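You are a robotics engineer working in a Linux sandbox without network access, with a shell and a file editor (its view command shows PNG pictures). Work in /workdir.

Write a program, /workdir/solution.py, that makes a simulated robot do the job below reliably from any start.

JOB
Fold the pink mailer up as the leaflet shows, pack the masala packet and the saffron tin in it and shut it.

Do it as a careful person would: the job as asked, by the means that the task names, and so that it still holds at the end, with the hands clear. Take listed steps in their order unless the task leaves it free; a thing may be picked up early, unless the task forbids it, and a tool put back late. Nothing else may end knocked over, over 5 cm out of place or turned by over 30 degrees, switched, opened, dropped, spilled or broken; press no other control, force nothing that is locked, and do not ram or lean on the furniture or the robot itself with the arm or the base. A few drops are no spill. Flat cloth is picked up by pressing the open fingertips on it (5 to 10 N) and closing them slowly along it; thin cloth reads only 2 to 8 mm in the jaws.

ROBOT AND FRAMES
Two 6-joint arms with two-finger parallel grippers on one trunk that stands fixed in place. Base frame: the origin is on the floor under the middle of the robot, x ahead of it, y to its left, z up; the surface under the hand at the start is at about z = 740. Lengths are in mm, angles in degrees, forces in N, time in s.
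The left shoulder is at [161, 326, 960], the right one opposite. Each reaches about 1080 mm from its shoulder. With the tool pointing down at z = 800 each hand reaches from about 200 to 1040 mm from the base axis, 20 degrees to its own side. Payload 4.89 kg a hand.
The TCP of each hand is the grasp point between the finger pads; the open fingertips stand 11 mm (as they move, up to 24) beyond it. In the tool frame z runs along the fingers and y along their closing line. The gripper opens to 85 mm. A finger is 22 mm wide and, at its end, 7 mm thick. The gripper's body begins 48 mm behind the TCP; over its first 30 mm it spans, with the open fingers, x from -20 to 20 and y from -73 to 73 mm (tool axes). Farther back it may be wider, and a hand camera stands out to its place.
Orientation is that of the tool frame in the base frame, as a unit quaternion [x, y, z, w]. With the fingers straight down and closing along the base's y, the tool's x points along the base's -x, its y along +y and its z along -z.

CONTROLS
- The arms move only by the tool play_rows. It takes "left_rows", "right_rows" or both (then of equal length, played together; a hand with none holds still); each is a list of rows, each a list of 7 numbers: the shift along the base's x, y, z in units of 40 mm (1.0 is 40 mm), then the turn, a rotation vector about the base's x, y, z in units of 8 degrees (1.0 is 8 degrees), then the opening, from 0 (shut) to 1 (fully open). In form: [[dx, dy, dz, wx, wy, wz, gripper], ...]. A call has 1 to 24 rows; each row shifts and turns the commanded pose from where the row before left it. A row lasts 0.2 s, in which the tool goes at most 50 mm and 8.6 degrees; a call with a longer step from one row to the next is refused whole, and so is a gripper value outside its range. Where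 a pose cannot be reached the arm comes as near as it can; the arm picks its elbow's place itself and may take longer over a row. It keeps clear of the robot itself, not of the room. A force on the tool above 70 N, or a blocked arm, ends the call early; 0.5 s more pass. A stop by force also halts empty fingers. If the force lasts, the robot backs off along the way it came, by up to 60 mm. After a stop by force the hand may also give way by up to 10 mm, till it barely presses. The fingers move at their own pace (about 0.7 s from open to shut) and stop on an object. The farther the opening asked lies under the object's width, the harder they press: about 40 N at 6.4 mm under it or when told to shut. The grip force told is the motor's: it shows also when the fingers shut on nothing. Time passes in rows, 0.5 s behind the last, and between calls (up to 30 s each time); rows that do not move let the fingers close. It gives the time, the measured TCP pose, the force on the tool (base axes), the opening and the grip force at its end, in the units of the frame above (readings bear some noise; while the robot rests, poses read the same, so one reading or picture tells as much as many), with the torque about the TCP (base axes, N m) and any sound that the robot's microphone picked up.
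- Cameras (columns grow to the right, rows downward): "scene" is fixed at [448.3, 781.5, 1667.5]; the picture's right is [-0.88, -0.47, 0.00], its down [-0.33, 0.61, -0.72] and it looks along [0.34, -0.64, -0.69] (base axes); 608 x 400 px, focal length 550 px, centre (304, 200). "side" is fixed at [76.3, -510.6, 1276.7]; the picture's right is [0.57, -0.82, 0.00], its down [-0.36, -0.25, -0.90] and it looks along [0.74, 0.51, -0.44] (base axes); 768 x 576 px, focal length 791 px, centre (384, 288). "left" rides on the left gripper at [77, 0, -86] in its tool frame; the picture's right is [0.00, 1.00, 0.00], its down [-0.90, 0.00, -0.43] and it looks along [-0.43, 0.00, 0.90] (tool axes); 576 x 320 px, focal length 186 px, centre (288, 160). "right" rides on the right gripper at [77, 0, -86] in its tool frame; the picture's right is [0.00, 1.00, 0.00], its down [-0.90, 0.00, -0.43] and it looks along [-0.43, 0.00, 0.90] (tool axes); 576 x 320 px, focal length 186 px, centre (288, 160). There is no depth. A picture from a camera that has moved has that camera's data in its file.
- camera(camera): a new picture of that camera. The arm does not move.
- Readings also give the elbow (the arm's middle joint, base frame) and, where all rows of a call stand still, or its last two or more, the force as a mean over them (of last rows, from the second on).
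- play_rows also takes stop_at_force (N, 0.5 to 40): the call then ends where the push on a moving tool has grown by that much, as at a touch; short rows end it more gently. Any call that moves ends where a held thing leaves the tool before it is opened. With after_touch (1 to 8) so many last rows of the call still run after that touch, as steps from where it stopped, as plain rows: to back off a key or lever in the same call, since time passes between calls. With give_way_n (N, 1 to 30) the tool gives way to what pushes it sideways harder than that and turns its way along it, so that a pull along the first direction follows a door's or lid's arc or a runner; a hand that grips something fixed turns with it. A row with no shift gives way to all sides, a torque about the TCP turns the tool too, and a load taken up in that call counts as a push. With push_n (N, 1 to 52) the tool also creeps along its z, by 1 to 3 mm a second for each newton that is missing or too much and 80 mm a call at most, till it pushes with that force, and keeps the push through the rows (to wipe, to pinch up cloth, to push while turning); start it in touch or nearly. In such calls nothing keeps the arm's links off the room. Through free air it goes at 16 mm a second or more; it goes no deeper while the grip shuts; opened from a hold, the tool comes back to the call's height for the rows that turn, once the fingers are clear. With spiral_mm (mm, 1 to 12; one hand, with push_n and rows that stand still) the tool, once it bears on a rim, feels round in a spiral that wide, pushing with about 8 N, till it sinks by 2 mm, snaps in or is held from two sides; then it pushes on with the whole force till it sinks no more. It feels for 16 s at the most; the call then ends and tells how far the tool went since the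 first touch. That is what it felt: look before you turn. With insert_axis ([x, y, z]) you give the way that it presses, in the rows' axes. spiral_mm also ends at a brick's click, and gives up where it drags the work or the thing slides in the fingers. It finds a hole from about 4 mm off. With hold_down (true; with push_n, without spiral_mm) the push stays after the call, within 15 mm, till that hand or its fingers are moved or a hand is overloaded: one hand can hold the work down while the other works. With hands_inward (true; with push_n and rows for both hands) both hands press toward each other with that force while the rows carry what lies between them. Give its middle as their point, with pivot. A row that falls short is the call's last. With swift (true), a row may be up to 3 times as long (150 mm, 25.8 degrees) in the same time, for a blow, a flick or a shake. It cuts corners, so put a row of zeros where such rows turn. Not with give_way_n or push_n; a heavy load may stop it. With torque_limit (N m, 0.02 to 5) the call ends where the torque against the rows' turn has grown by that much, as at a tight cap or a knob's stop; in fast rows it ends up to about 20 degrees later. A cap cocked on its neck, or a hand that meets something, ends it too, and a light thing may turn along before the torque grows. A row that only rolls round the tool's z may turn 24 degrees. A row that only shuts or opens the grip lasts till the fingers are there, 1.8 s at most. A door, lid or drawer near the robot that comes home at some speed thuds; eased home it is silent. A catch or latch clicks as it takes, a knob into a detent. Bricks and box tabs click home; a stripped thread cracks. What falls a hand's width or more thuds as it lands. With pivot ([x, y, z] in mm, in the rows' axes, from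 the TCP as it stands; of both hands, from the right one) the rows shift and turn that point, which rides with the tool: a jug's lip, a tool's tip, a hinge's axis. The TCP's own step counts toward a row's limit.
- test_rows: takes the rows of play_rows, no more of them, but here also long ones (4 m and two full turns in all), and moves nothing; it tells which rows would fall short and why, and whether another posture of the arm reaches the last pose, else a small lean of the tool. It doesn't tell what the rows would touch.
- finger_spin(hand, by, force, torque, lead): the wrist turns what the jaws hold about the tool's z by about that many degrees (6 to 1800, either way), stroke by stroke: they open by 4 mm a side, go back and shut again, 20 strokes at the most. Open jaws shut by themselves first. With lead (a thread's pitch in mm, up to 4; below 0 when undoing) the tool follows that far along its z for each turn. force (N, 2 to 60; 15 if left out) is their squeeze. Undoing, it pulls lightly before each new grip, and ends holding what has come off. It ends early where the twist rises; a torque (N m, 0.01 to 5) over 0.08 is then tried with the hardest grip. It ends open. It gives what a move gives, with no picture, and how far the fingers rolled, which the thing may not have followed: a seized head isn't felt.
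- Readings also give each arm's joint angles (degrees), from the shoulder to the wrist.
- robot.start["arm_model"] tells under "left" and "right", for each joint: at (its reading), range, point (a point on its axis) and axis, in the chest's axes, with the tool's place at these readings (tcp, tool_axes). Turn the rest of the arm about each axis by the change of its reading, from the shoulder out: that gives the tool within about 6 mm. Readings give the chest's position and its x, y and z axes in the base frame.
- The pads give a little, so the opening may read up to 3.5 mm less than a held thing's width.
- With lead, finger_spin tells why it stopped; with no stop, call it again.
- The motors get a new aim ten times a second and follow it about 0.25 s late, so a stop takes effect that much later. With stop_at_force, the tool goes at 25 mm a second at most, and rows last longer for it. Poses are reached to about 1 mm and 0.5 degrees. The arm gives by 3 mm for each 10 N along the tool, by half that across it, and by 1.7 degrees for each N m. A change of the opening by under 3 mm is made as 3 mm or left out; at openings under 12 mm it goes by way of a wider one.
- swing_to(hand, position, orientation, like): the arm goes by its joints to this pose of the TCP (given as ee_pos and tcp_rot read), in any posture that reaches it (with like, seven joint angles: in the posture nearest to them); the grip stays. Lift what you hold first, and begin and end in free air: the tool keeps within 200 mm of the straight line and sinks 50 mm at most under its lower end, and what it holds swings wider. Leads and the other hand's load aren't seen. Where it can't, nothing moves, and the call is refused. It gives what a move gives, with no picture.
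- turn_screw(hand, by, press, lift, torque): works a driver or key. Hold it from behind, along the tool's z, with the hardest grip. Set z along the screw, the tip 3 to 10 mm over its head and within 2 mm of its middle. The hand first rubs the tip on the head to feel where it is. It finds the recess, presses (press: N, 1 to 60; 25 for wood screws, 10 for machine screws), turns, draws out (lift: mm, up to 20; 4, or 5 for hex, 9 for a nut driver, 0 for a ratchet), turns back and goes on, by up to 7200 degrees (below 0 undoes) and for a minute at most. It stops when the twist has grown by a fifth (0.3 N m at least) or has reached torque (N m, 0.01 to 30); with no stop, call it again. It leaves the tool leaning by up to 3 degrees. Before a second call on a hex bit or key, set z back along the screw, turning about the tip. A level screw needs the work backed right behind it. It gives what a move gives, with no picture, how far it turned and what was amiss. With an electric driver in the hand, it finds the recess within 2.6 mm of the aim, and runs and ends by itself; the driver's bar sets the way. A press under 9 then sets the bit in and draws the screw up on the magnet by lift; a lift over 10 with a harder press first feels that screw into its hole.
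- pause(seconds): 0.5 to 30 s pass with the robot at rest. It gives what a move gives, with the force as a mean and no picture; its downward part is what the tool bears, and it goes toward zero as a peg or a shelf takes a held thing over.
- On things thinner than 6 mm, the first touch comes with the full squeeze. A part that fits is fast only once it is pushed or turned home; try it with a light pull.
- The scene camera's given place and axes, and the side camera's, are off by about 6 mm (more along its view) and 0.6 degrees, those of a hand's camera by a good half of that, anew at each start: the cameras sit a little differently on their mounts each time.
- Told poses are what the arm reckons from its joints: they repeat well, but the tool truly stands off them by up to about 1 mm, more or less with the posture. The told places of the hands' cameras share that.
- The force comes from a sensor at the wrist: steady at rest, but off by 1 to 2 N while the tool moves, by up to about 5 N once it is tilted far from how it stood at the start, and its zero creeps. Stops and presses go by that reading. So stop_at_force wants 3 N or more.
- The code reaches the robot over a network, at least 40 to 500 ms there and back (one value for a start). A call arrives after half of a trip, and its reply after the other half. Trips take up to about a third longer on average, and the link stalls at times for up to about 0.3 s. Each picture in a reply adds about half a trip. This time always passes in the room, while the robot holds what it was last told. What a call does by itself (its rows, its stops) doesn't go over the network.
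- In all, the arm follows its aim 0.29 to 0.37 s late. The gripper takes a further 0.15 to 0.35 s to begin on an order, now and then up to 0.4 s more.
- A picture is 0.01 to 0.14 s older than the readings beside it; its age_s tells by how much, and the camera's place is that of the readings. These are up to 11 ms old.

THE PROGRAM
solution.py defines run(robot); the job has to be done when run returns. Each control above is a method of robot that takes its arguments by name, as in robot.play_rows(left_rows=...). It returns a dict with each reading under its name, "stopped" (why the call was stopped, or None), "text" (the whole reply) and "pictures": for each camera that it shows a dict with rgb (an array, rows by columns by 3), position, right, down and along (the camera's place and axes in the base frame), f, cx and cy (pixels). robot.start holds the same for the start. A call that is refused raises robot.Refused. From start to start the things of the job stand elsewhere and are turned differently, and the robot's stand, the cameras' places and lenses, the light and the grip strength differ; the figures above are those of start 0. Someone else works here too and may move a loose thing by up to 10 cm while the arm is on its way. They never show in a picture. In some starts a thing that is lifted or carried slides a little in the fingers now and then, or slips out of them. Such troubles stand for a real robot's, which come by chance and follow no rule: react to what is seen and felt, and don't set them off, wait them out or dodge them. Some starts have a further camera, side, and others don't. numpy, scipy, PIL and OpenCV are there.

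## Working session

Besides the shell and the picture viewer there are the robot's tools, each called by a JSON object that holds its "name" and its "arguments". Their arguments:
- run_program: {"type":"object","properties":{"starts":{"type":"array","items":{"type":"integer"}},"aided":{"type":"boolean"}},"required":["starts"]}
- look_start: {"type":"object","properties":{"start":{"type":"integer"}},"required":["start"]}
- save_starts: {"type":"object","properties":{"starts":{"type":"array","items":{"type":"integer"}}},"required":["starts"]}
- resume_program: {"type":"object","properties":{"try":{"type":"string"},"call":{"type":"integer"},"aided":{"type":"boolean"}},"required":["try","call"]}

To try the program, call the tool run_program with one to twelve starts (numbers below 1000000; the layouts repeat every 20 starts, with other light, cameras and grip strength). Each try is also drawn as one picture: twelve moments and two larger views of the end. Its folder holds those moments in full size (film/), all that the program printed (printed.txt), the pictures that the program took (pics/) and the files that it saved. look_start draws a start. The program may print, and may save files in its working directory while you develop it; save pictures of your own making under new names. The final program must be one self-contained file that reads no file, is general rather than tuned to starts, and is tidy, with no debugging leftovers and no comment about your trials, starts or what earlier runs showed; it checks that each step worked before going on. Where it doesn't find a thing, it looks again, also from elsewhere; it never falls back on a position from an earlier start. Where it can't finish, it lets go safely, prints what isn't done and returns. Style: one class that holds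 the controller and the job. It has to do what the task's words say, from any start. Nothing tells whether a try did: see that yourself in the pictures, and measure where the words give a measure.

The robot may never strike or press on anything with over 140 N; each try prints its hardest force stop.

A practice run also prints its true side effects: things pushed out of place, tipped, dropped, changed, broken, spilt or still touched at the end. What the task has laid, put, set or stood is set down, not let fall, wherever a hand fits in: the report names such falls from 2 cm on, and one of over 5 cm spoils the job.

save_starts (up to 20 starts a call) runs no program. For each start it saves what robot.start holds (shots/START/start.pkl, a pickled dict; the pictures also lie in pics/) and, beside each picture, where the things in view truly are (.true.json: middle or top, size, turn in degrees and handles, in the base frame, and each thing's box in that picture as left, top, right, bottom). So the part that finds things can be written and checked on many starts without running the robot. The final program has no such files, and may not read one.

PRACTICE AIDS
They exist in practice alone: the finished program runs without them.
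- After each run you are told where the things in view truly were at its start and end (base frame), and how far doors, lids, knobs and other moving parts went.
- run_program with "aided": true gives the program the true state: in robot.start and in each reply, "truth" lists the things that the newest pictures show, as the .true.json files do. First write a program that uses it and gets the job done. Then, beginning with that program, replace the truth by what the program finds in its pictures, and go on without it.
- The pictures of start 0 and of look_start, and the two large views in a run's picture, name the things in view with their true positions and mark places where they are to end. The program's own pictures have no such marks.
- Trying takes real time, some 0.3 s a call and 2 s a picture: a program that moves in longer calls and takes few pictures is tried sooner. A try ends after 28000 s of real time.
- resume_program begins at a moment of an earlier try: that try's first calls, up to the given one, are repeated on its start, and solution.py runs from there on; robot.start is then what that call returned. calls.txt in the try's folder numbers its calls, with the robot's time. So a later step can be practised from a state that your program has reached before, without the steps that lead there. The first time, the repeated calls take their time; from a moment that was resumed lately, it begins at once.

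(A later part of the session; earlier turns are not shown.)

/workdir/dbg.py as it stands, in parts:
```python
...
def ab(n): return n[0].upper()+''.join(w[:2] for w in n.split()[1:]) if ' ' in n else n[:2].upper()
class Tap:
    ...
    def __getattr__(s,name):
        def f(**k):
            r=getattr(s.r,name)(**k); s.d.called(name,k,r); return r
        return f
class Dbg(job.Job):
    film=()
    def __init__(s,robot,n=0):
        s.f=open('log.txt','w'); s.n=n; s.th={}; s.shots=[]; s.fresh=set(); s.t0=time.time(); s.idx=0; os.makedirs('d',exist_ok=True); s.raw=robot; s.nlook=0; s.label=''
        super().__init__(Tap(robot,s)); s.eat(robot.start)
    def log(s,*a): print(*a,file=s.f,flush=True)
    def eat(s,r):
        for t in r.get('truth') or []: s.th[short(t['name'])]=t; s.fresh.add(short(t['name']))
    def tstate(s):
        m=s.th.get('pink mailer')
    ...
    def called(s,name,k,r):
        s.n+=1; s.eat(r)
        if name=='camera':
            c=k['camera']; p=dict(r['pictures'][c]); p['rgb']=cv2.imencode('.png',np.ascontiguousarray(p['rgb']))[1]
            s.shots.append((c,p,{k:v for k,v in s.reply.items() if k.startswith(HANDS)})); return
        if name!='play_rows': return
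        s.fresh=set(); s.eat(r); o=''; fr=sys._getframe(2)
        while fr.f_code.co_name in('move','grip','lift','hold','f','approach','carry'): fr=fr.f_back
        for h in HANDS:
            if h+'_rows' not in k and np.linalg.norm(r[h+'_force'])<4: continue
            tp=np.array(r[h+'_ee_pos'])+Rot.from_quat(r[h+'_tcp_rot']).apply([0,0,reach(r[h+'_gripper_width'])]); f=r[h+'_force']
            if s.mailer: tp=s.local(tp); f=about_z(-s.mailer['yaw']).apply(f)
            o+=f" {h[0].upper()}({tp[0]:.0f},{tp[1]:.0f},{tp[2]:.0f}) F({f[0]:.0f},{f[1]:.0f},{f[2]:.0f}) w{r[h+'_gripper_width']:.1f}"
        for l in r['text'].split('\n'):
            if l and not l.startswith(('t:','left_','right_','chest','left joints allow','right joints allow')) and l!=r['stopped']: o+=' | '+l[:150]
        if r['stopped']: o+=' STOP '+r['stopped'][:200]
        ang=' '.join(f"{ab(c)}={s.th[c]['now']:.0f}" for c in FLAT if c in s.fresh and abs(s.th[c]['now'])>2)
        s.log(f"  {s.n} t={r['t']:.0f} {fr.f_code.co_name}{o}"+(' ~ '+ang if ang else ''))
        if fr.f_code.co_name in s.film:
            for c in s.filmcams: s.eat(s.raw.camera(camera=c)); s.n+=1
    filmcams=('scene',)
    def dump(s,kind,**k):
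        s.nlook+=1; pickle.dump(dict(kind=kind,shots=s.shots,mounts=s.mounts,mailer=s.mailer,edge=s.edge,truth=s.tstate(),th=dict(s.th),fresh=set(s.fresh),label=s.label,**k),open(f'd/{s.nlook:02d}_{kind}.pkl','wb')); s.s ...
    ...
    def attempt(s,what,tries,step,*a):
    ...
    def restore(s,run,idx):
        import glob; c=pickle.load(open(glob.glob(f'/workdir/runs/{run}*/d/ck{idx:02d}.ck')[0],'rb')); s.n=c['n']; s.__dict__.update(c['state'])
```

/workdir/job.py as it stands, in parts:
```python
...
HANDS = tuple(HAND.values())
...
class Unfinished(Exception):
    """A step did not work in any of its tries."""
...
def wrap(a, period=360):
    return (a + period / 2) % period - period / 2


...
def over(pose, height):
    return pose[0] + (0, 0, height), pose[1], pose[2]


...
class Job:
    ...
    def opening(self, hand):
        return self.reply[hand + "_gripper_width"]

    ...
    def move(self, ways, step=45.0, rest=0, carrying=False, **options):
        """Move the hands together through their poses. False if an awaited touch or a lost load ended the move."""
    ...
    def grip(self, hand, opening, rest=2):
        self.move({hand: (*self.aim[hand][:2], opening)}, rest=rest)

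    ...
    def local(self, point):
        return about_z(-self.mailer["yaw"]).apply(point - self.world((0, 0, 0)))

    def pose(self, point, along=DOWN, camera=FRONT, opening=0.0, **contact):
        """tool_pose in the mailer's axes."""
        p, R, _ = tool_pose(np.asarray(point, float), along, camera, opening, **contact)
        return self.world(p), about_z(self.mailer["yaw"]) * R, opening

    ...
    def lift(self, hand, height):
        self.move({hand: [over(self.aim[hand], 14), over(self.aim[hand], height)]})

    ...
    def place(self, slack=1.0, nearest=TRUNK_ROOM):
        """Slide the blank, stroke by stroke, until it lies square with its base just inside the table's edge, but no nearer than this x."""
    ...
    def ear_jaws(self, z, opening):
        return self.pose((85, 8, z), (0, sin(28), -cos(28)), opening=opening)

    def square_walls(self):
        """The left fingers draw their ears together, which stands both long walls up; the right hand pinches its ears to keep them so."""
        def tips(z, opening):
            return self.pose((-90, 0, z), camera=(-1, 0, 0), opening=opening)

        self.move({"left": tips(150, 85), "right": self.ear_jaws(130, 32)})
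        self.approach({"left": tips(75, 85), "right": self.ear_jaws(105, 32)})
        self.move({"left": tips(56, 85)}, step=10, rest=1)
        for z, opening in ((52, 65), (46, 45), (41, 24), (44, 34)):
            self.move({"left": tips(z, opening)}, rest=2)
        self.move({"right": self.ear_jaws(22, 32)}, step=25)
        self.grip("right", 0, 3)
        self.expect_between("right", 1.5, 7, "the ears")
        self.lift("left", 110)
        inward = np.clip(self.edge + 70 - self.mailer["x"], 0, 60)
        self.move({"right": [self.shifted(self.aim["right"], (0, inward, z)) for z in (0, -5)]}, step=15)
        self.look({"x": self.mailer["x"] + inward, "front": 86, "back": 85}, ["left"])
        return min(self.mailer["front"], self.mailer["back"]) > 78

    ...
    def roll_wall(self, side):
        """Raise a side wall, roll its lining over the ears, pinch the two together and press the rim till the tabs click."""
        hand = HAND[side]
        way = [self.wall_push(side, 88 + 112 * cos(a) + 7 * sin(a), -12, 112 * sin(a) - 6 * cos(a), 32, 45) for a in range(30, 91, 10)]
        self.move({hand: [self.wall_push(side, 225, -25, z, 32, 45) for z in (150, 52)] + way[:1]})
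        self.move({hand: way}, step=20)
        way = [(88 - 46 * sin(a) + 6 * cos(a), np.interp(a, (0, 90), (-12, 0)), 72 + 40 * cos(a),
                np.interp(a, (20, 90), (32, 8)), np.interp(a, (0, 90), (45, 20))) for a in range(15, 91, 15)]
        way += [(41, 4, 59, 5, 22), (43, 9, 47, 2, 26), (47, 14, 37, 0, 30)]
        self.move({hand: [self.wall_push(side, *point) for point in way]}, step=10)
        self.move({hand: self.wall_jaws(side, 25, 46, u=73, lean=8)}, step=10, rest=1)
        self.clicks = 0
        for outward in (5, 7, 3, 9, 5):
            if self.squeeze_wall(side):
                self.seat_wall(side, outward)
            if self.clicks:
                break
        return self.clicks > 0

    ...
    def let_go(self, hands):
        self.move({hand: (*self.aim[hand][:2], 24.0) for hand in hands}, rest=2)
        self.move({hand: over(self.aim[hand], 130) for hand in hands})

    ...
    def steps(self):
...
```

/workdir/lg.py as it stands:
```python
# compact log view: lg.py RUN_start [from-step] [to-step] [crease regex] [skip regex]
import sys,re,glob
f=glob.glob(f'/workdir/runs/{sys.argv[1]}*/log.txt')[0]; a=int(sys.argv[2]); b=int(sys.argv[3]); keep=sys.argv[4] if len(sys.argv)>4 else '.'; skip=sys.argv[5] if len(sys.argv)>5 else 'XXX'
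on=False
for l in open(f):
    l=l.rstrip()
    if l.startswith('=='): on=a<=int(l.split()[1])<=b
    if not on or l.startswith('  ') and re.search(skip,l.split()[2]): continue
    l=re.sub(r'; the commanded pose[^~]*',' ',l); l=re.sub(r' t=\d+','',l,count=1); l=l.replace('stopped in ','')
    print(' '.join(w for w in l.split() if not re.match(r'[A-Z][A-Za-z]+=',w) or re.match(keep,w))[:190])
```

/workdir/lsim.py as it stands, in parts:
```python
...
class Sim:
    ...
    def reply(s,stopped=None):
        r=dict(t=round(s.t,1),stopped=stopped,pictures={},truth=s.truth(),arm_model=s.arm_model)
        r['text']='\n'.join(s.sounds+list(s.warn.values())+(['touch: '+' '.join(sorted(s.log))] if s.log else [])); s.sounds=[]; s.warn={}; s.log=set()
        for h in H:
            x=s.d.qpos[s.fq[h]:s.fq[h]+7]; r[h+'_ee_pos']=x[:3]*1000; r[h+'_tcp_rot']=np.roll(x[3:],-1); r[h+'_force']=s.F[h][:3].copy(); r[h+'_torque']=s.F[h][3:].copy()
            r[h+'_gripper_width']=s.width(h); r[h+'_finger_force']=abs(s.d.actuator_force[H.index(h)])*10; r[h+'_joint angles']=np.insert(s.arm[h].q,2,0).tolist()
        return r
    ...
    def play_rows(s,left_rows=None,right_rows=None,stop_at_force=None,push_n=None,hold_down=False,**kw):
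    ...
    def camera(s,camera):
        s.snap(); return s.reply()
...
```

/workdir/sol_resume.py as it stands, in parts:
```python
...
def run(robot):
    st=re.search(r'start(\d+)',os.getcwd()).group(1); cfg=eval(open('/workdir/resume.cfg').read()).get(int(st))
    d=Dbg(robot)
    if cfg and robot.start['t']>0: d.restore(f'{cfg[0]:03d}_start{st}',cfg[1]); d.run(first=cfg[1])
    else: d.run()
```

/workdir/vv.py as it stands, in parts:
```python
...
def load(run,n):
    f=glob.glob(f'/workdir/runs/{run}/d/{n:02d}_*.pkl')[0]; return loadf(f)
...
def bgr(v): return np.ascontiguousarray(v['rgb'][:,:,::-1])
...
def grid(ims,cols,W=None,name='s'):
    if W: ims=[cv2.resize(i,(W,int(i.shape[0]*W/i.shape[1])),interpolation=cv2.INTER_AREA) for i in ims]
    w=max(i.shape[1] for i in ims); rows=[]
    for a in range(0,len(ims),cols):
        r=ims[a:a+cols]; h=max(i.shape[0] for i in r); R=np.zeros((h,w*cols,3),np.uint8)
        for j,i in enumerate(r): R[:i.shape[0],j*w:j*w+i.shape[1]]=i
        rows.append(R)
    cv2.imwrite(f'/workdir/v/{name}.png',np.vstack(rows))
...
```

```bash
cd /workdir && python3 - <<'E'
s=open('dbg.py').read()
s=s.replace("""        def f(**k):
            r=getattr(s.r,name)(**k); s.d.called(name,k,r); return r
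""","""        def f(**k):
            fr=sys._getframe(1)
            while fr.f_code.co_name in('move','grip','lift','hold','approach','carry'): fr=fr.f_back
            if name=='play_rows' and fr.f_code.co_name in s.d.slow:
                n=max(len(v) for a,v in k.items() if a.endswith('rows')); c=s.d.slow[fr.f_code.co_name]
                for i in range(0,n,c):
                    kk={a:(v[i:i+c] if a.endswith('rows') else v) for a,v in k.items()}; r=s.r.play_rows(**kk); s.d.called(name,kk,r)
                    if r['stopped']:
                        r=dict(r); r['stopped']=re.sub(r'row (\\d+)',lambda m:f'row {int(m.group(1))+i}',r['stopped']); break
                return r
            r=getattr(s.r,name)(**k); s.d.called(name,k,r); return r
""")
s=s.replace("    film=()\n","    film=(); slow={}\n")
s=s.replace("'left joints allow','right joints allow')","'left joints allow','right joints allow','stops so far')")
s=s.replace("""        s.log(f"  {s.n} t=""","""        if s.slow and s.mailer and 'pink mailer' in s.fresh: m=s.th['pink mailer']; q=s.local(np.array(m['centre'])); ang+=f" M({q[0]:.1f},{q[1]:.1f},{q[2]:.1f};{wrap(m['yaw']-s.mailer['yaw']):.1f})"
        s.log(f"  {s.n} t=""")
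open('dbg.py','w').write(s)
E
cat > solution.py <<'E'
import sys; sys.path.insert(0,'/workdir')
from dbg import *
def run(robot):
    st=int(re.search(r'start(\d+)',os.getcwd()).group(1)); t=robot.start['t']
    d=Dbg(robot); S=d.steps()
    def only(run,idx,slow):
        d.restore(f'{run:03d}_start{st}',idx); d.slow=slow
        try: d.attempt(S[idx][0],1,*S[idx][2:])
        except Exception as e: print(repr(e))
    if st==42: only(35,15,{'tuck_in':1})
    elif t<150:
        d.restore('035_start30',3); d.slow={'slide':1}
        sl=d.slide
        def once(w): sl(w); raise Unfinished('x')
        d.slide=once
        try: d.place()
        except Exception as e: print(repr(e))
    else:
        d.restore('035_start30',11); d.slow={'square_walls':2,'seat_wall':1}; d.square_walls()
E
echo ok
```

```text
ok
```

{"name": "resume_program", "arguments": {"try": "035_start30", "call": 48, "aided": true}}

```text
start 30: the program ran to its end; ended at 100 s after 34 calls; force stops 0; side effects: none; picture: runs/036_start30/film.png
truly, at the start (base frame, mm): pink mailer middle [744.0, -82.0, 741.0], turned -112.0 degrees; masala packet middle [812.0, 245.0, 749.0], turned 65.0 degrees; pink mailer inside top [748.0, -84.0, 743.0], turned -112.0 degrees; saffron tin middle [727.0, -380.0, 749.0], turned -177.0 degrees; pink mailer right inner wall middle [672.0, -260.0, 741.0], turned to 0.0 degrees (shut 90.0, open 0.0); pink mailer right front ear middle [624.0, -151.0, 741.0], turned to -0.0 degrees (shut 90.0, open 0.0); pink mailer right wall top middle [685.0, -227.0, 741.0], turned to 0.0 degrees (shut 90.0, open 0.0); pink mailer right outer wall middle [699.0, -194.0, 741.0], turned to -0.0 degrees (shut 90.0, open 0.0); pink mailer left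 front ear middle [707.0, 51.0, 741.0], turned to -0.0 degrees (shut 90.0, open 0.0); pink mailer front wall middle [665.0, -50.0, 741.0], turned to 0.0 degrees (shut 90.0, open 0.0)
truly, at the end (base frame, mm): pink mailer middle [698.0, 37.0, 742.0], turned -112.0 degrees; masala packet middle [812.0, 326.0, 749.0], turned 30.0 degrees; pink mailer inside top [701.0, 36.0, 743.0], turned -112.0 degrees; saffron tin middle [728.0, -436.0, 749.0], turned -176.0 degrees; pink mailer right lid wing middle [817.0, -122.0, 742.0], turned to 0.0 degrees (shut 90.0, open 0.0); pink mailer left inner wall middle [771.0, 215.0, 742.0], turned to 0.1 degrees (shut 90.0, open 0.0); pink mailer right back ear middle [735.0, -96.0, 742.0], turned to 0.2 degrees (shut 90.0, open 0.0); pink mailer left wall top middle [757.0, 182.0, 742.0], turned to -0.1 degrees (shut 90.0, open 0.0); pink mailer lid middle [856.0, -28.0, 741.0], turned to 0.1 degrees (shut 90.0, open 0.0); pink mailer left outer wall middle [744.0, 149.0, 742.0], turned to 0.0 degrees (shut 90.0, open 0.0); pink mailer left front ear middle [660.0, 170.0, 742.0], turned to -0.0 degrees (shut 90.0, open 0.0); pink mailer back wall middle [778.0, 4.0, 742.0], turned to -0.2 degrees (shut 90.0, open 0.0); pink mailer tuck flap middle [931.0, -59.0, 742.0], turned to 0.4 degrees (shut 90.0, open 0.0); pink mailer right outer wall middle [651.0, -74.0, 742.0], turned to -0.0 degrees (shut 90.0, open 0.0); pink mailer left back ear middle [818.0, 105.0, 742.0], turned to 0.0 degrees (shut 90.0, open 0.0); pink mailer right wall top middle [638.0, -108.0, 742.0], turned to 0.0 degrees (shut 90.0, open 0.0)
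truly, parts that move: pink mailer right inner wall turns from 90 (shut) to 0 (open) degrees: 0 at the start, 0 to 0 on the way, 0 at the end; pink mailer right front ear turns from 90 (shut) to 0 (open) degrees: -0 at the start, -0 to -0 on the way, -0 at the end; pink mailer right wall top turns from 90 (shut) to 0 (open) degrees: 0 at the start, 0 to 0 on the way, 0 at the end; pink mailer right outer wall turns from 90 (shut) to 0 (open) degrees: -0 at the start, -0 to 0.1 on the way, -0 at the end; pink mailer left front ear turns from 90 (shut) to 0 (open) degrees: -0 at the start, -0 to -0 on the way, -0 at the end; pink mailer front wall turns from 90 (shut) to 0 (open) degrees: 0 at the start, 0 to 0 on the way, 0 at the end; pink mailer right back ear turns from 90 (shut) to 0 (open) degrees: 0 at the start, 0 to 0.2 on the way, 0.2 at the end; pink mailer left wall top turns from 90 (shut) to 0 (open) degrees: 0 at the start, -0.2 to 0 on the way, -0.1 at the end
Unfinished('x')
```

{"name": "resume_program", "arguments": {"try": "035_start42", "call": 375, "aided": true}}

```text
start 42: the program ran to its end; ended at 622 s after 81 calls; force stops 0; side effects: none; picture: runs/037_start42/film.png
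truly, at the start (base frame, mm): pink mailer middle [786.0, -184.0, 741.0], turned -12.0 degrees; masala packet middle [796.0, 249.0, 749.0], turned 111.0 degrees; pink mailer inside top [787.0, -180.0, 743.0], turned -12.0 degrees; saffron tin middle [814.0, -430.0, 749.0], turned -132.0 degrees; pink mailer left lid wing middle [723.0, 5.0, 741.0], turned to 0.0 degrees (shut 90.0, open 0.0); pink mailer left back ear middle [697.0, -78.0, 741.0], turned to 0.0 degrees (shut 90.0, open 0.0); pink mailer left inner wall middle [598.0, -144.0, 741.0], turned to 0.0 degrees (shut 90.0, open 0.0); pink mailer left front ear middle [662.0, -245.0, 741.0], turned to -0.0 degrees (shut 90.0, open 0.0); pink mailer left wall top middle [633.0, -151.0, 741.0], turned to -0.0 degrees (shut 90.0, open 0.0); pink mailer front wall middle [768.0, -268.0, 741.0], turned to 0.0 degrees (shut 90.0, open 0.0); pink mailer left outer wall middle [668.0, -159.0, 741.0], turned to -0.0 degrees (shut 90.0, open 0.0); pink mailer lid middle [822.0, -16.0, 741.0], turned to -0.0 degrees (shut 90.0, open 0.0); pink mailer tuck flap middle [838.0, 63.0, 741.0], turned to -0.0 degrees (shut 90.0, open 0.0); pink mailer back wall middle [804.0, -99.0, 741.0], turned to -0.0 degrees (shut 90.0, open 0.0)
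truly, at the end (base frame, mm): masala packet middle [651.0, 16.0, 752.0], turned -179.0 degrees; saffron tin middle [665.0, -50.0, 752.0], turned -127.0 degrees; pink mailer left wall top middle [644.0, 83.0, 807.0], turned to 90.2 degrees (shut 90.0, open 0.0); pink mailer right wall top middle [647.0, -87.0, 807.0], turned to 89.6 degrees (shut 90.0, open 0.0); pink mailer left lid wing middle [639.0, 75.0, 805.0], turned to 88.6 degrees (shut 90.0, open 0.0); pink mailer right lid wing middle [642.0, -80.0, 805.0], turned to 88.6 degrees (shut 90.0, open 0.0); pink mailer tuck flap middle [598.0, -3.0, 818.0], turned to 105.2 degrees (shut 90.0, open 0.0); pink mailer left outer wall middle [644.0, 86.0, 774.0], turned to 89.6 degrees (shut 90.0, open 0.0); pink mailer right outer wall middle [647.0, -91.0, 774.0], turned to 89.6 degrees (shut 90.0, open 0.0); pink mailer lid middle [650.0, -2.0, 827.0], turned to 66.2 degrees (shut 90.0, open 0.0); pink mailer front wall middle [591.0, -3.0, 774.0], turned to 89.5 degrees (shut 90.0, open 0.0); pink mailer back wall middle [699.0, -1.0, 774.0], turned to 91.1 degrees (shut 90.0, open 0.0)
truly, parts that move: pink mailer left lid wing turns from 90 (shut) to 0 (open) degrees: 0 at the start, 0 to 97.6 on the way, 88.6 at the end; pink mailer left back ear turns from 90 (shut) to 0 (open) degrees: 0 at the start, -0.4 to 152.9 on the way, 89.5 at the end; pink mailer left inner wall turns from 90 (shut) to 0 (open) degrees: 0 at the start, -0.1 to 109.9 on the way, 89.2 at the end; pink mailer left front ear turns from 90 (shut) to 0 (open) degrees: -0 at the start, -0.8 to 155.9 on the way, 89.5 at the end; pink mailer left wall top turns from 90 (shut) to 0 (open) degrees: -0 at the start, -0.4 to 98.5 on the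 way, 90.2 at the end; pink mailer front wall turns from 90 (shut) to 0 (open) degrees: 0 at the start, 0 to 134.7 on the way, 89.5 at the end; pink mailer left outer wall turns from 90 (shut) to 0 (open) degrees: -0 at the start, -0 to 95.4 on the way, 89.6 at the end; pink mailer lid turns from 90 (shut) to 0 (open) degrees: -0 at the start, -1.3 to 66.3 on the way, 66.2 at the end
```

```bash
cd /workdir && python3 lg.py 036_start30 3 3 'FR|[LR]frea' | cut -c1-120 | head -16; python3 lg.py 037_start42 15 15 'LI|TU|FR|BA' | cut -c1-130 | sed -n '38,82p'
```

```text
415 tuck_in L(-149,-79,131) F(0,-1,2) w0.0 ~ FR=90 BA=91 LI=31 TU=60 M(1.8,0.8,1.0;-0.1)
416 tuck_in L(-143,-67,126) F(1,-1,2) w0.0 ~ FR=90 BA=91 LI=30 TU=60 M(0.8,0.8,1.0;-0.1)
417 tuck_in L(-138,-54,120) F(1,-1,1) w0.0 ~ FR=90 BA=91 LI=30 TU=60 M(1.8,0.8,2.0;-0.1)
418 tuck_in L(-132,-42,114) F(0,-2,1) w0.0 ~ FR=90 BA=91 LI=30 TU=61 M(1.8,0.8,1.0;-0.1)
419 tuck_in L(-127,-30,109) F(1,-1,1) w0.0 ~ FR=90 BA=91 LI=30 TU=61 M(1.8,-0.2,1.0;-0.1)
420 tuck_in L(-123,-17,103) F(1,-1,1) w0.0 ~ FR=90 BA=91 LI=30 TU=62 M(1.8,-0.2,2.0;-0.1)
421 tuck_in L(-118,-4,98) F(1,-1,1) w0.0 ~ FR=90 BA=91 LI=29 TU=62 M(1.7,-1.2,1.0;-0.1)
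422 tuck_in L(-112,-4,93) F(1,-1,0) w0.0 ~ FR=90 BA=91 LI=29 TU=63 M(1.7,-1.2,1.0;-0.1)
423 tuck_in L(-106,-4,89) F(1,-1,1) w0.0 ~ FR=90 BA=91 LI=29 TU=63 M(1.7,-1.2,1.0;-0.1)
424 tuck_in L(-100,-4,84) F(1,-1,1) w0.0 ~ FR=90 BA=91 LI=29 TU=63 M(1.7,-1.2,2.0;-0.1)
425 tuck_in L(-93,-4,80) F(0,-1,1) w0.0 ~ FR=90 BA=91 LI=29 TU=63 M(1.7,-1.2,2.0;-0.1)
426 tuck_in L(-93,-4,70) F(1,-1,1) w0.0 ~ FR=90 BA=91 LI=29 TU=63 M(1.7,-1.2,1.0;-0.1)
427 tuck_in L(-93,-4,65) F(1,-1,1) w0.0 ~ FR=90 BA=91 LI=29 TU=63 M(1.7,-1.2,2.0;-0.1)
428 tuck_in L(-93,-4,65) F(-1,-1,11) w0.0 ~ FR=90 BA=91 LI=29 TU=63 M(1.7,-1.2,1.0;-0.1)
429 tuck_in L(-93,-4,65) F(-0,-1,11) w0.0 ~ FR=90 BA=91 LI=29 TU=63 M(1.7,-1.2,1.0;-0.1)
430 tuck_in L(-93,-4,65) F(-0,-1,11) w0.0 R(15,-22,144) F(-1,2,1) w56.4 ~ FR=90 BA=91 LI=31 TU=66 M(1.7,-1.2,1.0;-0.1)
431 tuck_in L(-93,-4,65) F(-0,-1,11) w0.0 R(14,-22,140) F(1,1,2) w56.4 ~ FR=90 BA=91 LI=32 TU=72 M(1.7,-1.2,1.0;-0.1)
432 tuck_in L(-93,-4,65) F(-1,-1,11) w0.0 R(15,-22,135) F(-1,0,2) w56.4 ~ FR=90 BA=91 LI=33 TU=78 M(1.7,-1.2,1.0;-0.1)
433 tuck_in L(-93,-4,65) F(-0,-1,11) w0.0 R(15,-22,130) F(-0,0,3) w56.4 ~ FR=90 BA=91 LI=34 TU=84 M(1.7,-1.2,1.0;-0.1)
434 tuck_in L(-93,-4,65) F(-0,-1,10) w0.0 R(15,-22,125) F(1,-1,4) w56.4 ~ FR=90 BA=91 LI=35 TU=89 M(1.7,-1.2,1.0;-0.1)
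435 tuck_in L(-93,-4,65) F(-0,-1,10) w0.0 R(15,-20,120) F(-1,-0,3) w56.8 ~ FR=90 BA=91 LI=36 TU=95 M(1.7,-1.2,1.0;-0.1)
436 tuck_in L(-93,-4,65) F(-0,-1,10) w0.0 R(14,-18,116) F(1,-0,3) w56.4 ~ FR=90 BA=91 LI=37 TU=100 M(1.7,-1.2,1.0;-0.1)
437 tuck_in L(-93,-4,65) F(-0,-1,11) w0.0 R(14,-15,111) F(-1,-1,3) w56.8 ~ FR=90 BA=91 LI=38 TU=105 M(1.7,-1.2,1.0;-0.1)
438 tuck_in L(-93,-4,65) F(0,-1,11) w0.0 R(14,-12,107) F(-0,-2,4) w57.2 ~ FR=90 BA=91 LI=38 TU=111 M(1.7,-1.2,1.0;-0.1)
439 tuck_in L(-93,-4,65) F(0,-1,10) w0.0 R(14,-9,102) F(-2,-1,5) w57.2 ~ FR=90 BA=91 LI=39 TU=116 M(1.7,-1.2,1.0;-0.1)
440 tuck_in L(-93,-4,65) F(-0,-1,11) w0.0 R(14,-9,96) F(1,-1,5) w57.2 ~ FR=90 BA=91 LI=42 TU=119 M(1.7,-1.2,1.0;-0.1)
441 tuck_in L(-93,-4,65) F(-0,-1,11) w0.0 R(14,-11,93) F(-0,0,7) w58.4 ~ FR=90 BA=91 LI=45 TU=118 M(1.7,-1.2,1.0;-0.1)
442 tuck_in L(-93,-4,65) F(0,-0,10) w0.0 R(14,-13,90) F(-0,-0,8) w58.4 ~ FR=90 BA=91 LI=49 TU=116 M(1.7,-1.2,1.0;-0.1)
443 tuck_in L(-93,-4,65) F(-0,-0,10) w0.0 R(14,-17,88) F(-0,4,5) w58.8 ~ FR=90 BA=91 LI=55 TU=112 M(1.7,-1.2,1.0;-0.1)
444 tuck_in L(-93,-4,65) F(0,-1,11) w0.0 R(14,-19,86) F(-1,2,6) w59.1 ~ FR=90 BA=91 LI=60 TU=107 M(1.7,-1.2,1.0;-0.1)
445 tuck_in L(-93,-4,65) F(1,-1,10) w0.0 R(14,-21,84) F(-1,1,8) w57.6 ~ FR=90 BA=91 LI=66 TU=105 M(1.7,-1.2,1.0;-0.1)
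446 tuck_in R(15,-22,94) F(-0,-0,-1) w56.0 STOP row 1 (right hand): the held thing left the tool ~ FR=90 BA=91 LI=66 TU=105 M(1.7,
447 tuck_in L(-93,-4,65) F(1,0,13) w0.0 R(15,-22,94) F(-0,0,-1) w56.0 ~ FR=90 BA=91 LI=66 TU=105 M(1.7,-1.2,1.0;-0.1)
448 tuck_in L(-93,-4,65) F(1,1,13) w0.0 R(15,-22,137) F(1,0,-0) w56.0 ~ FR=90 BA=91 LI=66 TU=105 M(1.7,-1.2,1.0;-0.1)
449 tuck_in L(-93,-4,65) F(1,1,13) w0.0 R(15,-22,181) F(0,1,-1) w56.0 ~ FR=90 BA=91 LI=66 TU=105 M(1.7,-1.2,1.0;-0.1)
450 tuck_in L(-93,-5,73) F(1,-1,0) w0.0 ~ FR=90 BA=91 LI=66 TU=105 M(1.7,-1.2,1.0;-0.1)
451 tuck_in L(-93,-5,115) F(1,-1,1) w0.0 ~ FR=90 BA=91 LI=66 TU=105 M(1.7,-1.2,1.0;-0.1)
452 tuck_in L(-93,-5,158) F(1,-1,1) w0.0 ~ FR=90 BA=91 LI=66 TU=105 M(1.7,-1.2,1.0;-0.1)
453 look L(-163,-123,210) F(0,-1,2) w0.0 R(158,-131,210) F(-1,-1,-1) w0.0 ~ FR=90 BA=91 LI=66 TU=105 M(1.7,-1.2,1.0;-0.1)
#456 (1.4s) look2 in 76.1 y -2.2 yaw -89.0 err(0.6,-0.2,0.0) FR=88/90 BA=92/91 LI=65/66 TU=106/105
```

```bash
cd /workdir && grep slide runs/036_start30/log.txt | cut -c1-110 | sed -n '14,30p'; python3 - <<'E'
from vv import *
a=load('035_start30',6); b=load('035_start30',7)
ims=[bgr(v) for v in a['views'] if v['camera'] in('left','scene')]+[bgr(v) for v in b['views'] if v['camera'] in('left','scene')]
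grid(ims,2,W=560)
E
```

```text
#c 65 slide1 0.97>0.97 shift 0.5 true 1.1 err(-0.2,-0.3,-0.2)
  66 t=84 slide L(-191,-30,19) F(-1,-0,0) w0.0 R(102,177,20) F(0,-0,1) w0.0 ~  M(-0.6,-0.3,1.0;0.2)
  67 t=85 slide L(-191,-30,6) F(-1,-0,1) w0.0 R(102,177,6) F(1,-0,1) w0.0 ~  M(-0.6,-0.3,1.0;0.2)
  68 t=86 slide L(-191,-30,2) F(0,-4,12) w0.0 R(102,177,4) F(2,-3,13) w0.0 ~  M(-0.6,-0.3,2.0;0.2)
  69 t=87 slide L(-191,-30,2) F(0,-4,12) w0.0 R(102,177,4) F(2,-3,13) w0.0 ~  M(-0.6,-0.3,2.0;0.2)
  70 t=88 slide L(-203,-42,2) F(2,3,10) w0.0 R(89,166,3) F(4,4,12) w0.0 ~  M(-11.1,-8.9,2.0;0.2)
  71 t=89 slide L(-217,-55,2) F(2,3,11) w0.0 R(76,152,3) F(5,4,13) w0.0 ~  M(-21.8,-19.8,2.0;0.2)
  72 t=90 slide L(-231,-69,2) F(3,3,9) w0.0 R(62,139,3) F(5,4,14) w0.0 ~  M(-34.4,-31.4,2.0;0.2)
  73 t=91 slide L(-246,-83,2) F(2,2,10) w0.0 R(48,125,3) F(6,4,14) w0.0 ~  M(-46.0,-42.6,2.0;0.2)
  74 t=92 slide L(-259,-96,2) F(2,4,10) w0.0 R(33,111,3) F(5,3,14) w0.0 ~  M(-57.6,-53.8,2.0;0.2)
  75 t=93 slide L(-273,-110,2) F(2,3,10) w0.0 R(20,98,3) F(6,4,13) w0.0 ~  M(-69.6,-64.1,2.0;0.2)
  76 t=94 slide L(-287,-124,2) F(3,5,10) w0.0 R(6,84,3) F(5,3,15) w0.0 ~  M(-81.2,-75.3,2.0;0.2)
  77 t=95 slide L(-301,-138,2) F(3,2,10) w0.0 R(-8,70,3) F(5,4,14) w0.0 ~  M(-92.5,-87.5,2.0;0.2)
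  78 t=96 slide L(-301,-138,2) F(3,2,11) w0.0 R(-8,70,3) F(5,4,14) w0.0 ~  M(-92.5,-87.5,2.0;0.2)
  79 t=97 slide L(-303,-140,10) F(-1,0,0) w0.0 R(-9,67,11) F(0,0,-0) w0.0 ~  M(-93.4,-87.9,2.0;0.2)
  80 t=98 slide L(-303,-140,52) F(-1,-0,1) w0.0 R(-9,67,51) F(0,1,-0) w0.0 ~  M(-93.4,-87.9,2.0;0.2)
  81 t=99 slide L(-303,-140,93) F(-0,0,0) w0.0 R(-9,67,92) F(0,0,-0) w0.0 ~  M(-93.4,-87.9,2.0;0.2)
```

View /workdir/v/s.png

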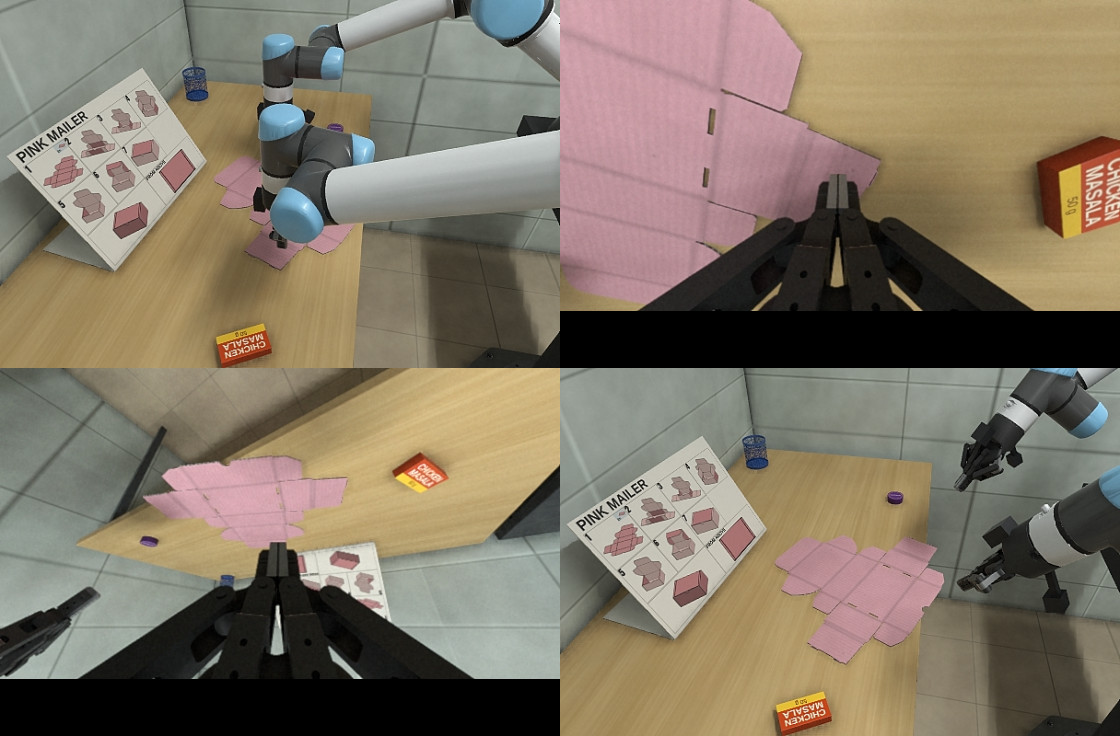

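```bash
cd /workdir && for r in 035_start38 035_start39 035_start40 035_start41 035_start42 033_start27 033_start23; do echo $r; python3 lg.py $r 11 11 'FR|BA|Lfrea|Lbaea|Lwa|Lri' 'roll|squeeze|let_go|hold' | sed -n '5,9p;13,18p' | sed 's/square_walls//; s/F([^)]*,\([-0-9]*\))/f\1/g' | cut -c1-125 | grep -v look' 'L | awk 'NR==1||NR==4||NR>5' ; done 2>&1 | head -60
```

```text
035_start38
261  L(-88,-0,63) f8 w87.6 ~ Lfrea=78 Lbaea=82 Lwa=46
264  L(-89,0,48) f11 w27.2 ~ Lfrea=79 Lbaea=82 Lwa=27
269  R(86,55,21) f8 w3.2 ~ FR=85 BA=85 Lfrea=78
#273 (1.2s) look38 in 70.2 y -1.1 yaw -90.0 err(-0.3,-0.1,0.0) FR=85/85 BA=85/85 Lfrea=83/78 Lbaea=77/81 Lwa=33
285 seat_wall L(-85,22,23) f2 w15.2 R(85,10,19) f6 w2.8 ~ BA=87 Lfrea=90 Lbaea=90 Lwa=90 Lri=77
286 seat_wall L(-85,22,23) f2 w15.2 R(84,9,19) f5 w3.2 | heard: click, click ~ BA=87 Lfrea=89 Lbaea=89 Lwa=90 Lri=91
035_start39
209  L(-90,0,64) f8 w87.6 ~ Lfrea=79 Lbaea=80 Lwa=46
212  L(-90,-0,47) f8 w24.0 ~ Lfrea=80 Lbaea=81 Lwa=29
217  R(85,52,20) f10 w2.8 ~ FR=84 BA=83 Lfrea=78
#221 (1.4s) look30 in 69.8 y -0.2 yaw -88.0 err(0.3,0.8,0.0) FR=83/84 BA=82/83 Lfrea=80/78 Lbaea=77/80 Lwa=33
232 seat_wall L(-85,22,23) f-1 w15.2 R(86,10,20) f5 w2.8 ~ BA=84 Lfrea=90 Lbaea=90 Lwa=90 Lri=76
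233 seat_wall L(-84,22,23) f-1 w15.2 R(86,9,19) f5 w3.2 | heard: click, click ~ BA=84 Lfrea=89 Lbaea=89 Lwa=90 Lri=90
035_start40
265  L(-89,1,63) f7 w87.0 ~ FR=65 Lfrea=81 Lbaea=77 Lwa=46
268  L(-89,0,49) f6 w24.1 STOP row 3 (left hand): the held thing left the tool ~ Lfrea=81 Lbaea=77 Lwa=35
273  L(-90,-0,152) f-0 w32.6 ~ FR=88 BA=84 Lbaea=76
274  R(85,55,21) f11 w2.7 ~ FR=88 BA=84 Lfrea=80
#278 (1.5s) look38 in 70.3 y 0.6 yaw -88.9 err(-0.2,0.6,0.1) FR=95/88 BA=84/84 Lfrea=87/80 Lbaea=74/76 Lwa=29
289 seat_wall L(-85,22,23) f-1 w15.3 R(86,9,20) f7 w2.7 ~ BA=85 Lfrea=90 Lbaea=90 Lwa=90 Lri=74
290 seat_wall L(-84,22,23) f-1 w15.3 R(86,9,20) f8 w3.1 | heard: click, click ~ BA=86 Lfrea=90 Lbaea=89 Lwa=90 Lri=89
035_start41
252  L(-92,1,62) f7 w86.8 ~ Lfrea=79 Lbaea=82 Lwa=44
255  L(-92,2,47) f8 w22.4 ~ Lfrea=79 Lbaea=82 Lwa=31
260  R(85,56,22) f10 w2.9 ~ FR=83 BA=83 Lfrea=78
#264 (1.6s) look36 in 70.0 y -0.4 yaw -90.1 err(-0.5,-0.4,-0.1) FR=101/83 BA=82/83 Lfrea=82/78 Lbaea=78/81 Lwa=32
275 seat_wall L(-84,22,23) f0 w14.8 R(85,9,20) f5 w2.9 ~ BA=85 Lfrea=90 Lbaea=90 Lwa=90 Lri=72
276 seat_wall L(-85,22,23) f-1 w15.1 R(85,9,20) f7 w2.9 | heard: click, click ~ BA=85 Lfrea=89 Lbaea=89 Lwa=90 Lri=89
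035_start42
252  L(-91,1,63) f9 w88.0 ~ Lfrea=80 Lbaea=79 Lwa=44
255  L(-90,1,49) f12 w27.9 ~ Lfrea=81 Lbaea=80 Lwa=28
260  R(86,49,21) f9 w3.2 ~ FR=86 BA=85 Lfrea=80
#264 (1.2s) look36 in 70.6 y -0.8 yaw -88.7 err(1.1,0.2,0.3) FR=89/86 BA=85/85 Lfrea=86/80 Lbaea=77/79 Lwa=32
275 seat_wall L(-85,22,23) f0 w15.2 R(84,8,20) f8 w3.2 ~ BA=86 Lfrea=90 Lbaea=90 Lwa=90 Lri=76
276 seat_wall L(-85,22,23) f1 w15.2 R(84,8,19) f5 w2.9 | heard: click, click ~ BA=87 Lfrea=89 Lbaea=89 Lwa=90 Lri=90
033_start27
257  L(-90,1,65) f8 w87.2 ~ Lfrea=82 Lbaea=79 Lwa=44
260  L(-90,1,49) f7 w25.6 ~ Lfrea=83 Lbaea=79 Lwa=31
265  R(84,52,22) f10 w2.9 ~ FR=86 BA=83 Lfrea=81
#269 (1.3s) look38 in 70.0 y 0.6 yaw -87.6 err(-1.5,-0.4,-0.6) FR=88/86 BA=82/83 Lfrea=83/81 Lbaea=77/78 Lwa=33
280 seat_wall L(-85,22,23) f0 w15.2 R(85,9,22) f10 w2.9 ~ FR=86 Lfrea=90 Lbaea=90 Lwa=90 Lri=70
281 seat_wall L(-85,22,23) f-1 w15.2 R(85,9,22) f9 w3.2 ~ FR=86 BA=84 Lfrea=90 Lbaea=89 Lwa=90 Lri=70
288 seat_wall L(-85,21,24) f-0 w15.2 R(85,9,21) f10 w2.9 ~ FR=87 Lfrea=90 Lbaea=90 Lwa=90 Lri=74
033_start23
261  L(-88,-2,63) f7 w87.2 ~ Lfrea=79 Lbaea=81 Lwa=46
264  L(-89,-2,48) f8 w26.0 ~ Lfrea=79 Lbaea=81 Lwa=30
269  R(84,56,21) f10 w2.8 ~ FR=83 BA=84 Lfrea=78
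#273 (1.5s) look38 in 70.3 y -0.3 yaw -88.3 err(-0.2,-1.3,0.7) FR=96/84 BA=84/84 Lfrea=88/78 Lbaea=81/80 Lwa=34
285 seat_wall L(-85,22,23) f-4 w15.3 R(86,8,20) f9 w2.8 ~ BA=86 Lfrea=90 Lbaea=90 Lwa=90 Lri=76
286 seat_wall L(-84,22,23) f-4 w15.3 R(85,8,20) f7 w2.8 | heard: click, click ~ BA=86 Lfrea=89 Lbaea=89 Lwa=90 Lri=89
```

```bash
cd /workdir && python3 - <<'E'
s=open('dbg.py').read()
s=s.replace("""    def dump(s,kind""","""    def peep(s,tag,keys=('front','back'),cams=('scene','left','right')):
        s.fresh=set()
        for c in cams:
            if not all(k in s.fresh for k in keys): s.eat(s.raw.camera(camera=c)); s.n+=1
        o=' '.join(f"{h[0].upper()}{s.local(s.tips(h)).round().astype(int).tolist()} f{s.reply[h+'_force'][2]:.0f} w{s.opening(h):.0f}" for h in HANDS)
        s.log('@',tag,o,*[f"{ab(k)}={s.th[k]['now']:.1f}" for k in keys if k in s.fresh])
    def dump(s,kind""")
open('dbg.py','w').write(s)
E
cat > solution.py <<'E'
import sys; sys.path.insert(0,'/workdir')
from dbg import *
def run(robot):
    s=Dbg(robot); s.restore('035_start30',11); K=('front','back','left front ear','left back ear','left wall')
    def tips(z,o): return s.pose((-90,0,z),camera=(-1,0,0),opening=o)
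    s.move({"left": tips(150, 85), "right": s.ear_jaws(130, 32)})
    for seq in ([(52,65),(46,45),(41,24),(44,34)],[(52,65),(46,45),(41,24)],[(52,65),(44,45),(38,24),(38,12)]):
        s.move({"left": tips(75, 85), "right": s.ear_jaws(105, 32)},rest=2); s.peep('above',K)
        s.move({"left": tips(56, 85)}, step=10, rest=1); s.peep('down',K)
        for z,o in seq: s.move({"left": tips(z,o)}, rest=2); s.peep(f'{z},{o}',K)
        s.move({"right": s.ear_jaws(22, 32)}, step=25); s.peep('R in',K)
        s.grip("right", 0, 3); s.peep('pinch',K)
        s.lift("left", 110); s.peep('lifted',K)
        s.move({"right": over(s.aim["right"],-5)},rest=1); s.peep('pressed',K)
        s.let_go(['right']); s.move({"left": tips(150, 85)})
E
```

```text
(no output)
```

{"name": "resume_program", "arguments": {"try": "035_start30", "call": 247, "aided": true}}

```text
start 30: the program ran to its end; ended at 395 s after 128 calls; force stops 1, the hardest at 70 N; side effects: none; picture: runs/038_start30/film.png
truly, at the start (base frame, mm): pink mailer middle [744.0, -82.0, 741.0], turned -112.0 degrees; masala packet middle [812.0, 245.0, 749.0], turned 65.0 degrees; pink mailer inside top [748.0, -84.0, 743.0], turned -112.0 degrees; saffron tin middle [727.0, -380.0, 749.0], turned -177.0 degrees; pink mailer right inner wall middle [672.0, -260.0, 741.0], turned to 0.0 degrees (shut 90.0, open 0.0); pink mailer right front ear middle [624.0, -151.0, 741.0], turned to -0.0 degrees (shut 90.0, open 0.0); pink mailer right wall top middle [685.0, -227.0, 741.0], turned to 0.0 degrees (shut 90.0, open 0.0); pink mailer right outer wall middle [699.0, -194.0, 741.0], turned to -0.0 degrees (shut 90.0, open 0.0); pink mailer left front ear middle [707.0, 51.0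, 741.0], turned to -0.0 degrees (shut 90.0, open 0.0); pink mailer front wall middle [665.0, -50.0, 741.0], turned to 0.0 degrees (shut 90.0, open 0.0)
truly, at the end (base frame, mm): pink mailer middle [650.0, 0.0, 741.0], turned -89.0 degrees; masala packet middle [812.0, 326.0, 749.0], turned 30.0 degrees; pink mailer inside top [654.0, 0.0, 743.0], turned -89.0 degrees; saffron tin middle [728.0, -436.0, 749.0], turned -176.0 degrees; pink mailer left lid wing middle [753.0, 102.0, 848.0], turned to -1.5 degrees (shut 90.0, open 0.0); pink mailer right lid wing middle [755.0, -100.0, 848.0], turned to 0.2 degrees (shut 90.0, open 0.0); pink mailer left back ear middle [694.0, 90.0, 779.0], turned to 78.4 degrees (shut 90.0, open 0.0); pink mailer left front ear middle [606.0, 89.0, 779.0], turned to 77.0 degrees (shut 90.0, open 0.0); pink mailer left inner wall middle [648.0, 174.0, 800.0], turned to 0.9 degrees (shut 90.0, open 0.0); pink mailer left wall top middle [648.0, 145.0, 780.0], turned to 0.8 degrees (shut 90.0, open 0.0); pink mailer right front ear middle [608.0, -91.0, 779.0], turned to 78.0 degrees (shut 90.0, open 0.0); pink mailer right back ear middle [697.0, -89.0, 780.0], turned to 80.2 degrees (shut 90.0, open 0.0); pink mailer right inner wall middle [653.0, -176.0, 798.0], turned to 1.1 degrees (shut 90.0, open 0.0); pink mailer right wall top middle [652.0, -146.0, 778.0], turned to 1.1 degrees (shut 90.0, open 0.0); pink mailer left outer wall middle [649.0, 115.0, 760.0], turned to 33.9 degrees (shut 90.0, open 0.0); pink mailer lid middle [754.0, 1.0, 848.0], turned to -1.0 degrees (shut 90.0, open 0.0)
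truly, parts that move: pink mailer right inner wall turns from 90 (shut) to 0 (open) degrees: 0 at the start, 0 to 6.3 on the way, 1.1 at the end; pink mailer right front ear turns from 90 (shut) to 0 (open) degrees: -0 at the start, -2.3 to 153.8 on the way, 78 at the end; pink mailer right wall top turns from 90 (shut) to 0 (open) degrees: 0 at the start, -0.5 to 7.5 on the way, 1.1 at the end; pink mailer right outer wall turns from 90 (shut) to 0 (open) degrees: -0 at the start, -0 to 94.9 on the way, 32.2 at the end; pink mailer left front ear turns from 90 (shut) to 0 (open) degrees: -0 at the start, -2.3 to 155.7 on the way, 77 at the end; pink mailer front wall turns from 90 (shut) to 0 (open) degrees: 0 at the start, 0 to 136 on the way, 69.3 at the end; pink mailer right back ear turns from 90 (shut) to 0 (open) degrees: 0 at the start, -0.6 to 156.8 on the way, 80.2 at the end; pink mailer left wall top turns from 90 (shut) to 0 (open) degrees: 0 at the start, -0.7 to 7.9 on the way, 0.8 at the end
```

```bash
cd /workdir && grep '^@' runs/038_start30/log.txt | cut -c1-150
```

```text
@ above L[-89, 1, 77] f1 w85 R[88, 11, 104] f0 w32 Lfrea=79.5 Lbaea=82.8 Lwa=46.7
@ down L[-89, 2, 63] f8 w87 R[89, 11, 104] f0 w32 Lfrea=80.3 Lbaea=83.6 Lwa=46.7
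@ 52,65 L[-90, 1, 56] f6 w65 R[89, 11, 104] f0 w32 Lfrea=79.3 Lbaea=82.7 Lwa=46.7
@ 46,45 L[-89, 2, 51] f9 w45 R[89, 11, 104] f0 w32 Lfrea=80.5 Lbaea=83.1 Lwa=36.5
@ 41,24 L[-89, 2, 46] f9 w21 R[88, 11, 104] f0 w32 Lfrea=81.2 Lbaea=83.2 Lwa=35.0
@ 44,34 L[-89, 2, 50] f8 w36 R[88, 11, 104] f0 w32 Lfrea=80.9 Lbaea=82.9 Lwa=35.0
@ R in L[-89, 2, 49] f8 w35 R[88, 11, 21] f0 w32 Lfrea=81.0 Lbaea=83.0 Lwa=35.0
@ pinch L[-89, 2, 49] f8 w35 R[87, 11, 20] f-0 w3 BA=82.0 Lfrea=77.9 Lbaea=79.9 Lwa=35.4
@ lifted L[-90, 1, 155] f1 w33 R[88, 11, 20] f-0 w3 FR=82.8 BA=82.0
@ pressed L[-90, 1, 156] f1 w33 R[88, 11, 20] f10 w3 FR=82.8 BA=82.2
@ above L[-90, 1, 77] f1 w85 R[88, 11, 103] f0 w32 Lfrea=74.7 Lbaea=77.1 Lwa=35.3
@ down L[-90, 2, 63] f9 w87 R[88, 11, 104] f0 w32 Lfrea=74.8 Lbaea=77.2 Lwa=35.3
@ 52,65 L[-89, 2, 57] f8 w65 R[88, 11, 104] f0 w32 Lfrea=75.5 Lbaea=77.8 Lwa=33.8
@ 46,45 L[-89, 2, 52] f10 w45 R[88, 11, 104] f0 w32 Lfrea=75.8 Lbaea=78.3 Lwa=28.5
@ 41,24 L[-89, 1, 47] f10 w23 R[88, 11, 104] f0 w32 Lfrea=75.4 Lbaea=78.4 Lwa=23.3
@ R in L[-89, 1, 47] f10 w23 R[88, 11, 21] f0 w32 BA=86.9 Lfrea=75.4 Lbaea=78.4 Lwa=23.5
@ pinch L[-89, 2, 47] f9 w23 R[88, 11, 20] f1 w3 BA=86.7 Lfrea=75.5 Lbaea=78.5 Lwa=23.6
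@ lifted L[-90, 0, 151] f1 w24 R[85, 9, 21] f-0 w3 FR=87.0 BA=86.7 Lbaea=77.9
@ pressed L[-90, 0, 151] f0 w24 R[85, 9, 20] f6 w3 FR=87.0 BA=86.7 Lbaea=77.9
@ above L[-90, 0, 74] f0 w85 R[84, 8, 105] f1 w32 Lfrea=76.1 Lbaea=77.9 Lwa=35.0
@ down L[-90, 1, 61] f8 w88 R[84, 8, 105] f0 w32 Lfrea=76.2 Lbaea=78.1 Lwa=35.0
@ 52,65 L[-90, 1, 57] f10 w64 R[84, 8, 105] f0 w32 Lfrea=76.9 Lbaea=78.7 Lwa=34.5
@ 44,45 L[-90, 1, 51] f14 w45 R[84, 8, 105] f0 w32 Lfrea=77.1 Lbaea=79.2 Lwa=25.8
@ 38,24 L[-90, 2, 45] f15 w26 R[84, 8, 105] f0 w32 BA=87.4 Lfrea=76.6 Lbaea=79.2 Lwa=21.6
@ 38,12 L[-90, 2, 46] f16 w10 R[84, 8, 105] f0 w32 Lfrea=76.7 Lbaea=79.3 Lwa=26.1
@ R in L[-90, 3, 46] f16 w10 R[85, 8, 22] f0 w32 FR=87.0 Lfrea=76.6 Lbaea=79.2 Lwa=25.6
@ pinch L[-90, 3, 46] f16 w10 R[85, 8, 21] f0 w3 FR=87.1 Lfrea=76.5 Lbaea=79.1 Lwa=25.4
@ lifted L[-90, 0, 148] f0 w13 R[85, 8, 21] f-0 w3 FR=87.0 BA=87.1 Lbaea=78.4
@ pressed L[-90, -1, 149] f0 w13 R[85, 9, 19] f6 w3 FR=87.0 BA=87.1 Lbaea=78.4
```

```bash
cd /workdir && tail -52 runs/034_start30/calls.txt | awk '{printf "%s:%s:%s ", $1,$2,substr($4,1,1)}'; echo; ls runs/034_start30/pics | grep png | tail -42 | tr '\n' ' '; python3 - <<'E'
import glob,cv2,json
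from vv import grid
fs=sorted(glob.glob('runs/034_start30/pics/*_left.png'))[-12:-4]
ims=[]
for f in fs:
    im=cv2.imread(f); cv2.putText(im,f.split('/')[-1],(5,20),0,0.7,(0,255,0),2); ims.append(im)
grid(ims,3,W=430)
E
```

```text
378:513.9:c 379:515.0:p 380:516.8:p 381:519.7:p 382:524.9:p 383:525.0:c 384:526.7:p 385:530.3:p 386:532.1:p 387:533.1:p 388:534.9:p 389:535.0:c 390:535.2:c 391:535.4:c 392:535.5:c 393:537.5:p 394:539.1:p 395:540.1:p 396:542.3:p 397:542.4:c 398:542.6:c 399:542.7:c 400:542.9:c 401:548.2:p 402:549.8:p 403:549.9:c 404:552.2:p 405:552.3:c 406:553.4:p 407:554.6:p 408:556.0:p 409:559.8:p 410:561.2:p 411:561.3:c 412:561.5:c 413:561.7:c 414:561.9:c 415:564.5:p 416:564.6:c 417:564.8:c 418:565.0:c 419:565.1:c 420:567.5:p 421:567.6:c 422:567.8:c 423:567.9:c 424:568.1:c 425:570.0:p 426:570.1:c 427:570.3:c 428:570.5:c 429:570.7:c 
376_right.png 381_right.png 388_scene.png 389_right.png 390_left.png 391_side.png 395_scene.png 396_right.png 397_left.png 398_side.png 400_left.png 401_right.png 402_scene.png 403_side.png 406_left.png 411_left.png 418_scene.png 419_right.png 420_left.png 421_side.png 426_left.png 427_right.png 428_scene.png 429_side.png 432_left.png 434_left.png 440_left.png 441_right.png 442_scene.png 443_side.png 445_scene.png 446_right.png 447_left.png 448_side.png 450_scene.png 451_right.png 452_left.png 453_side.png 455_scene.png 456_right.png 457_left.png 458_side.png 
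```

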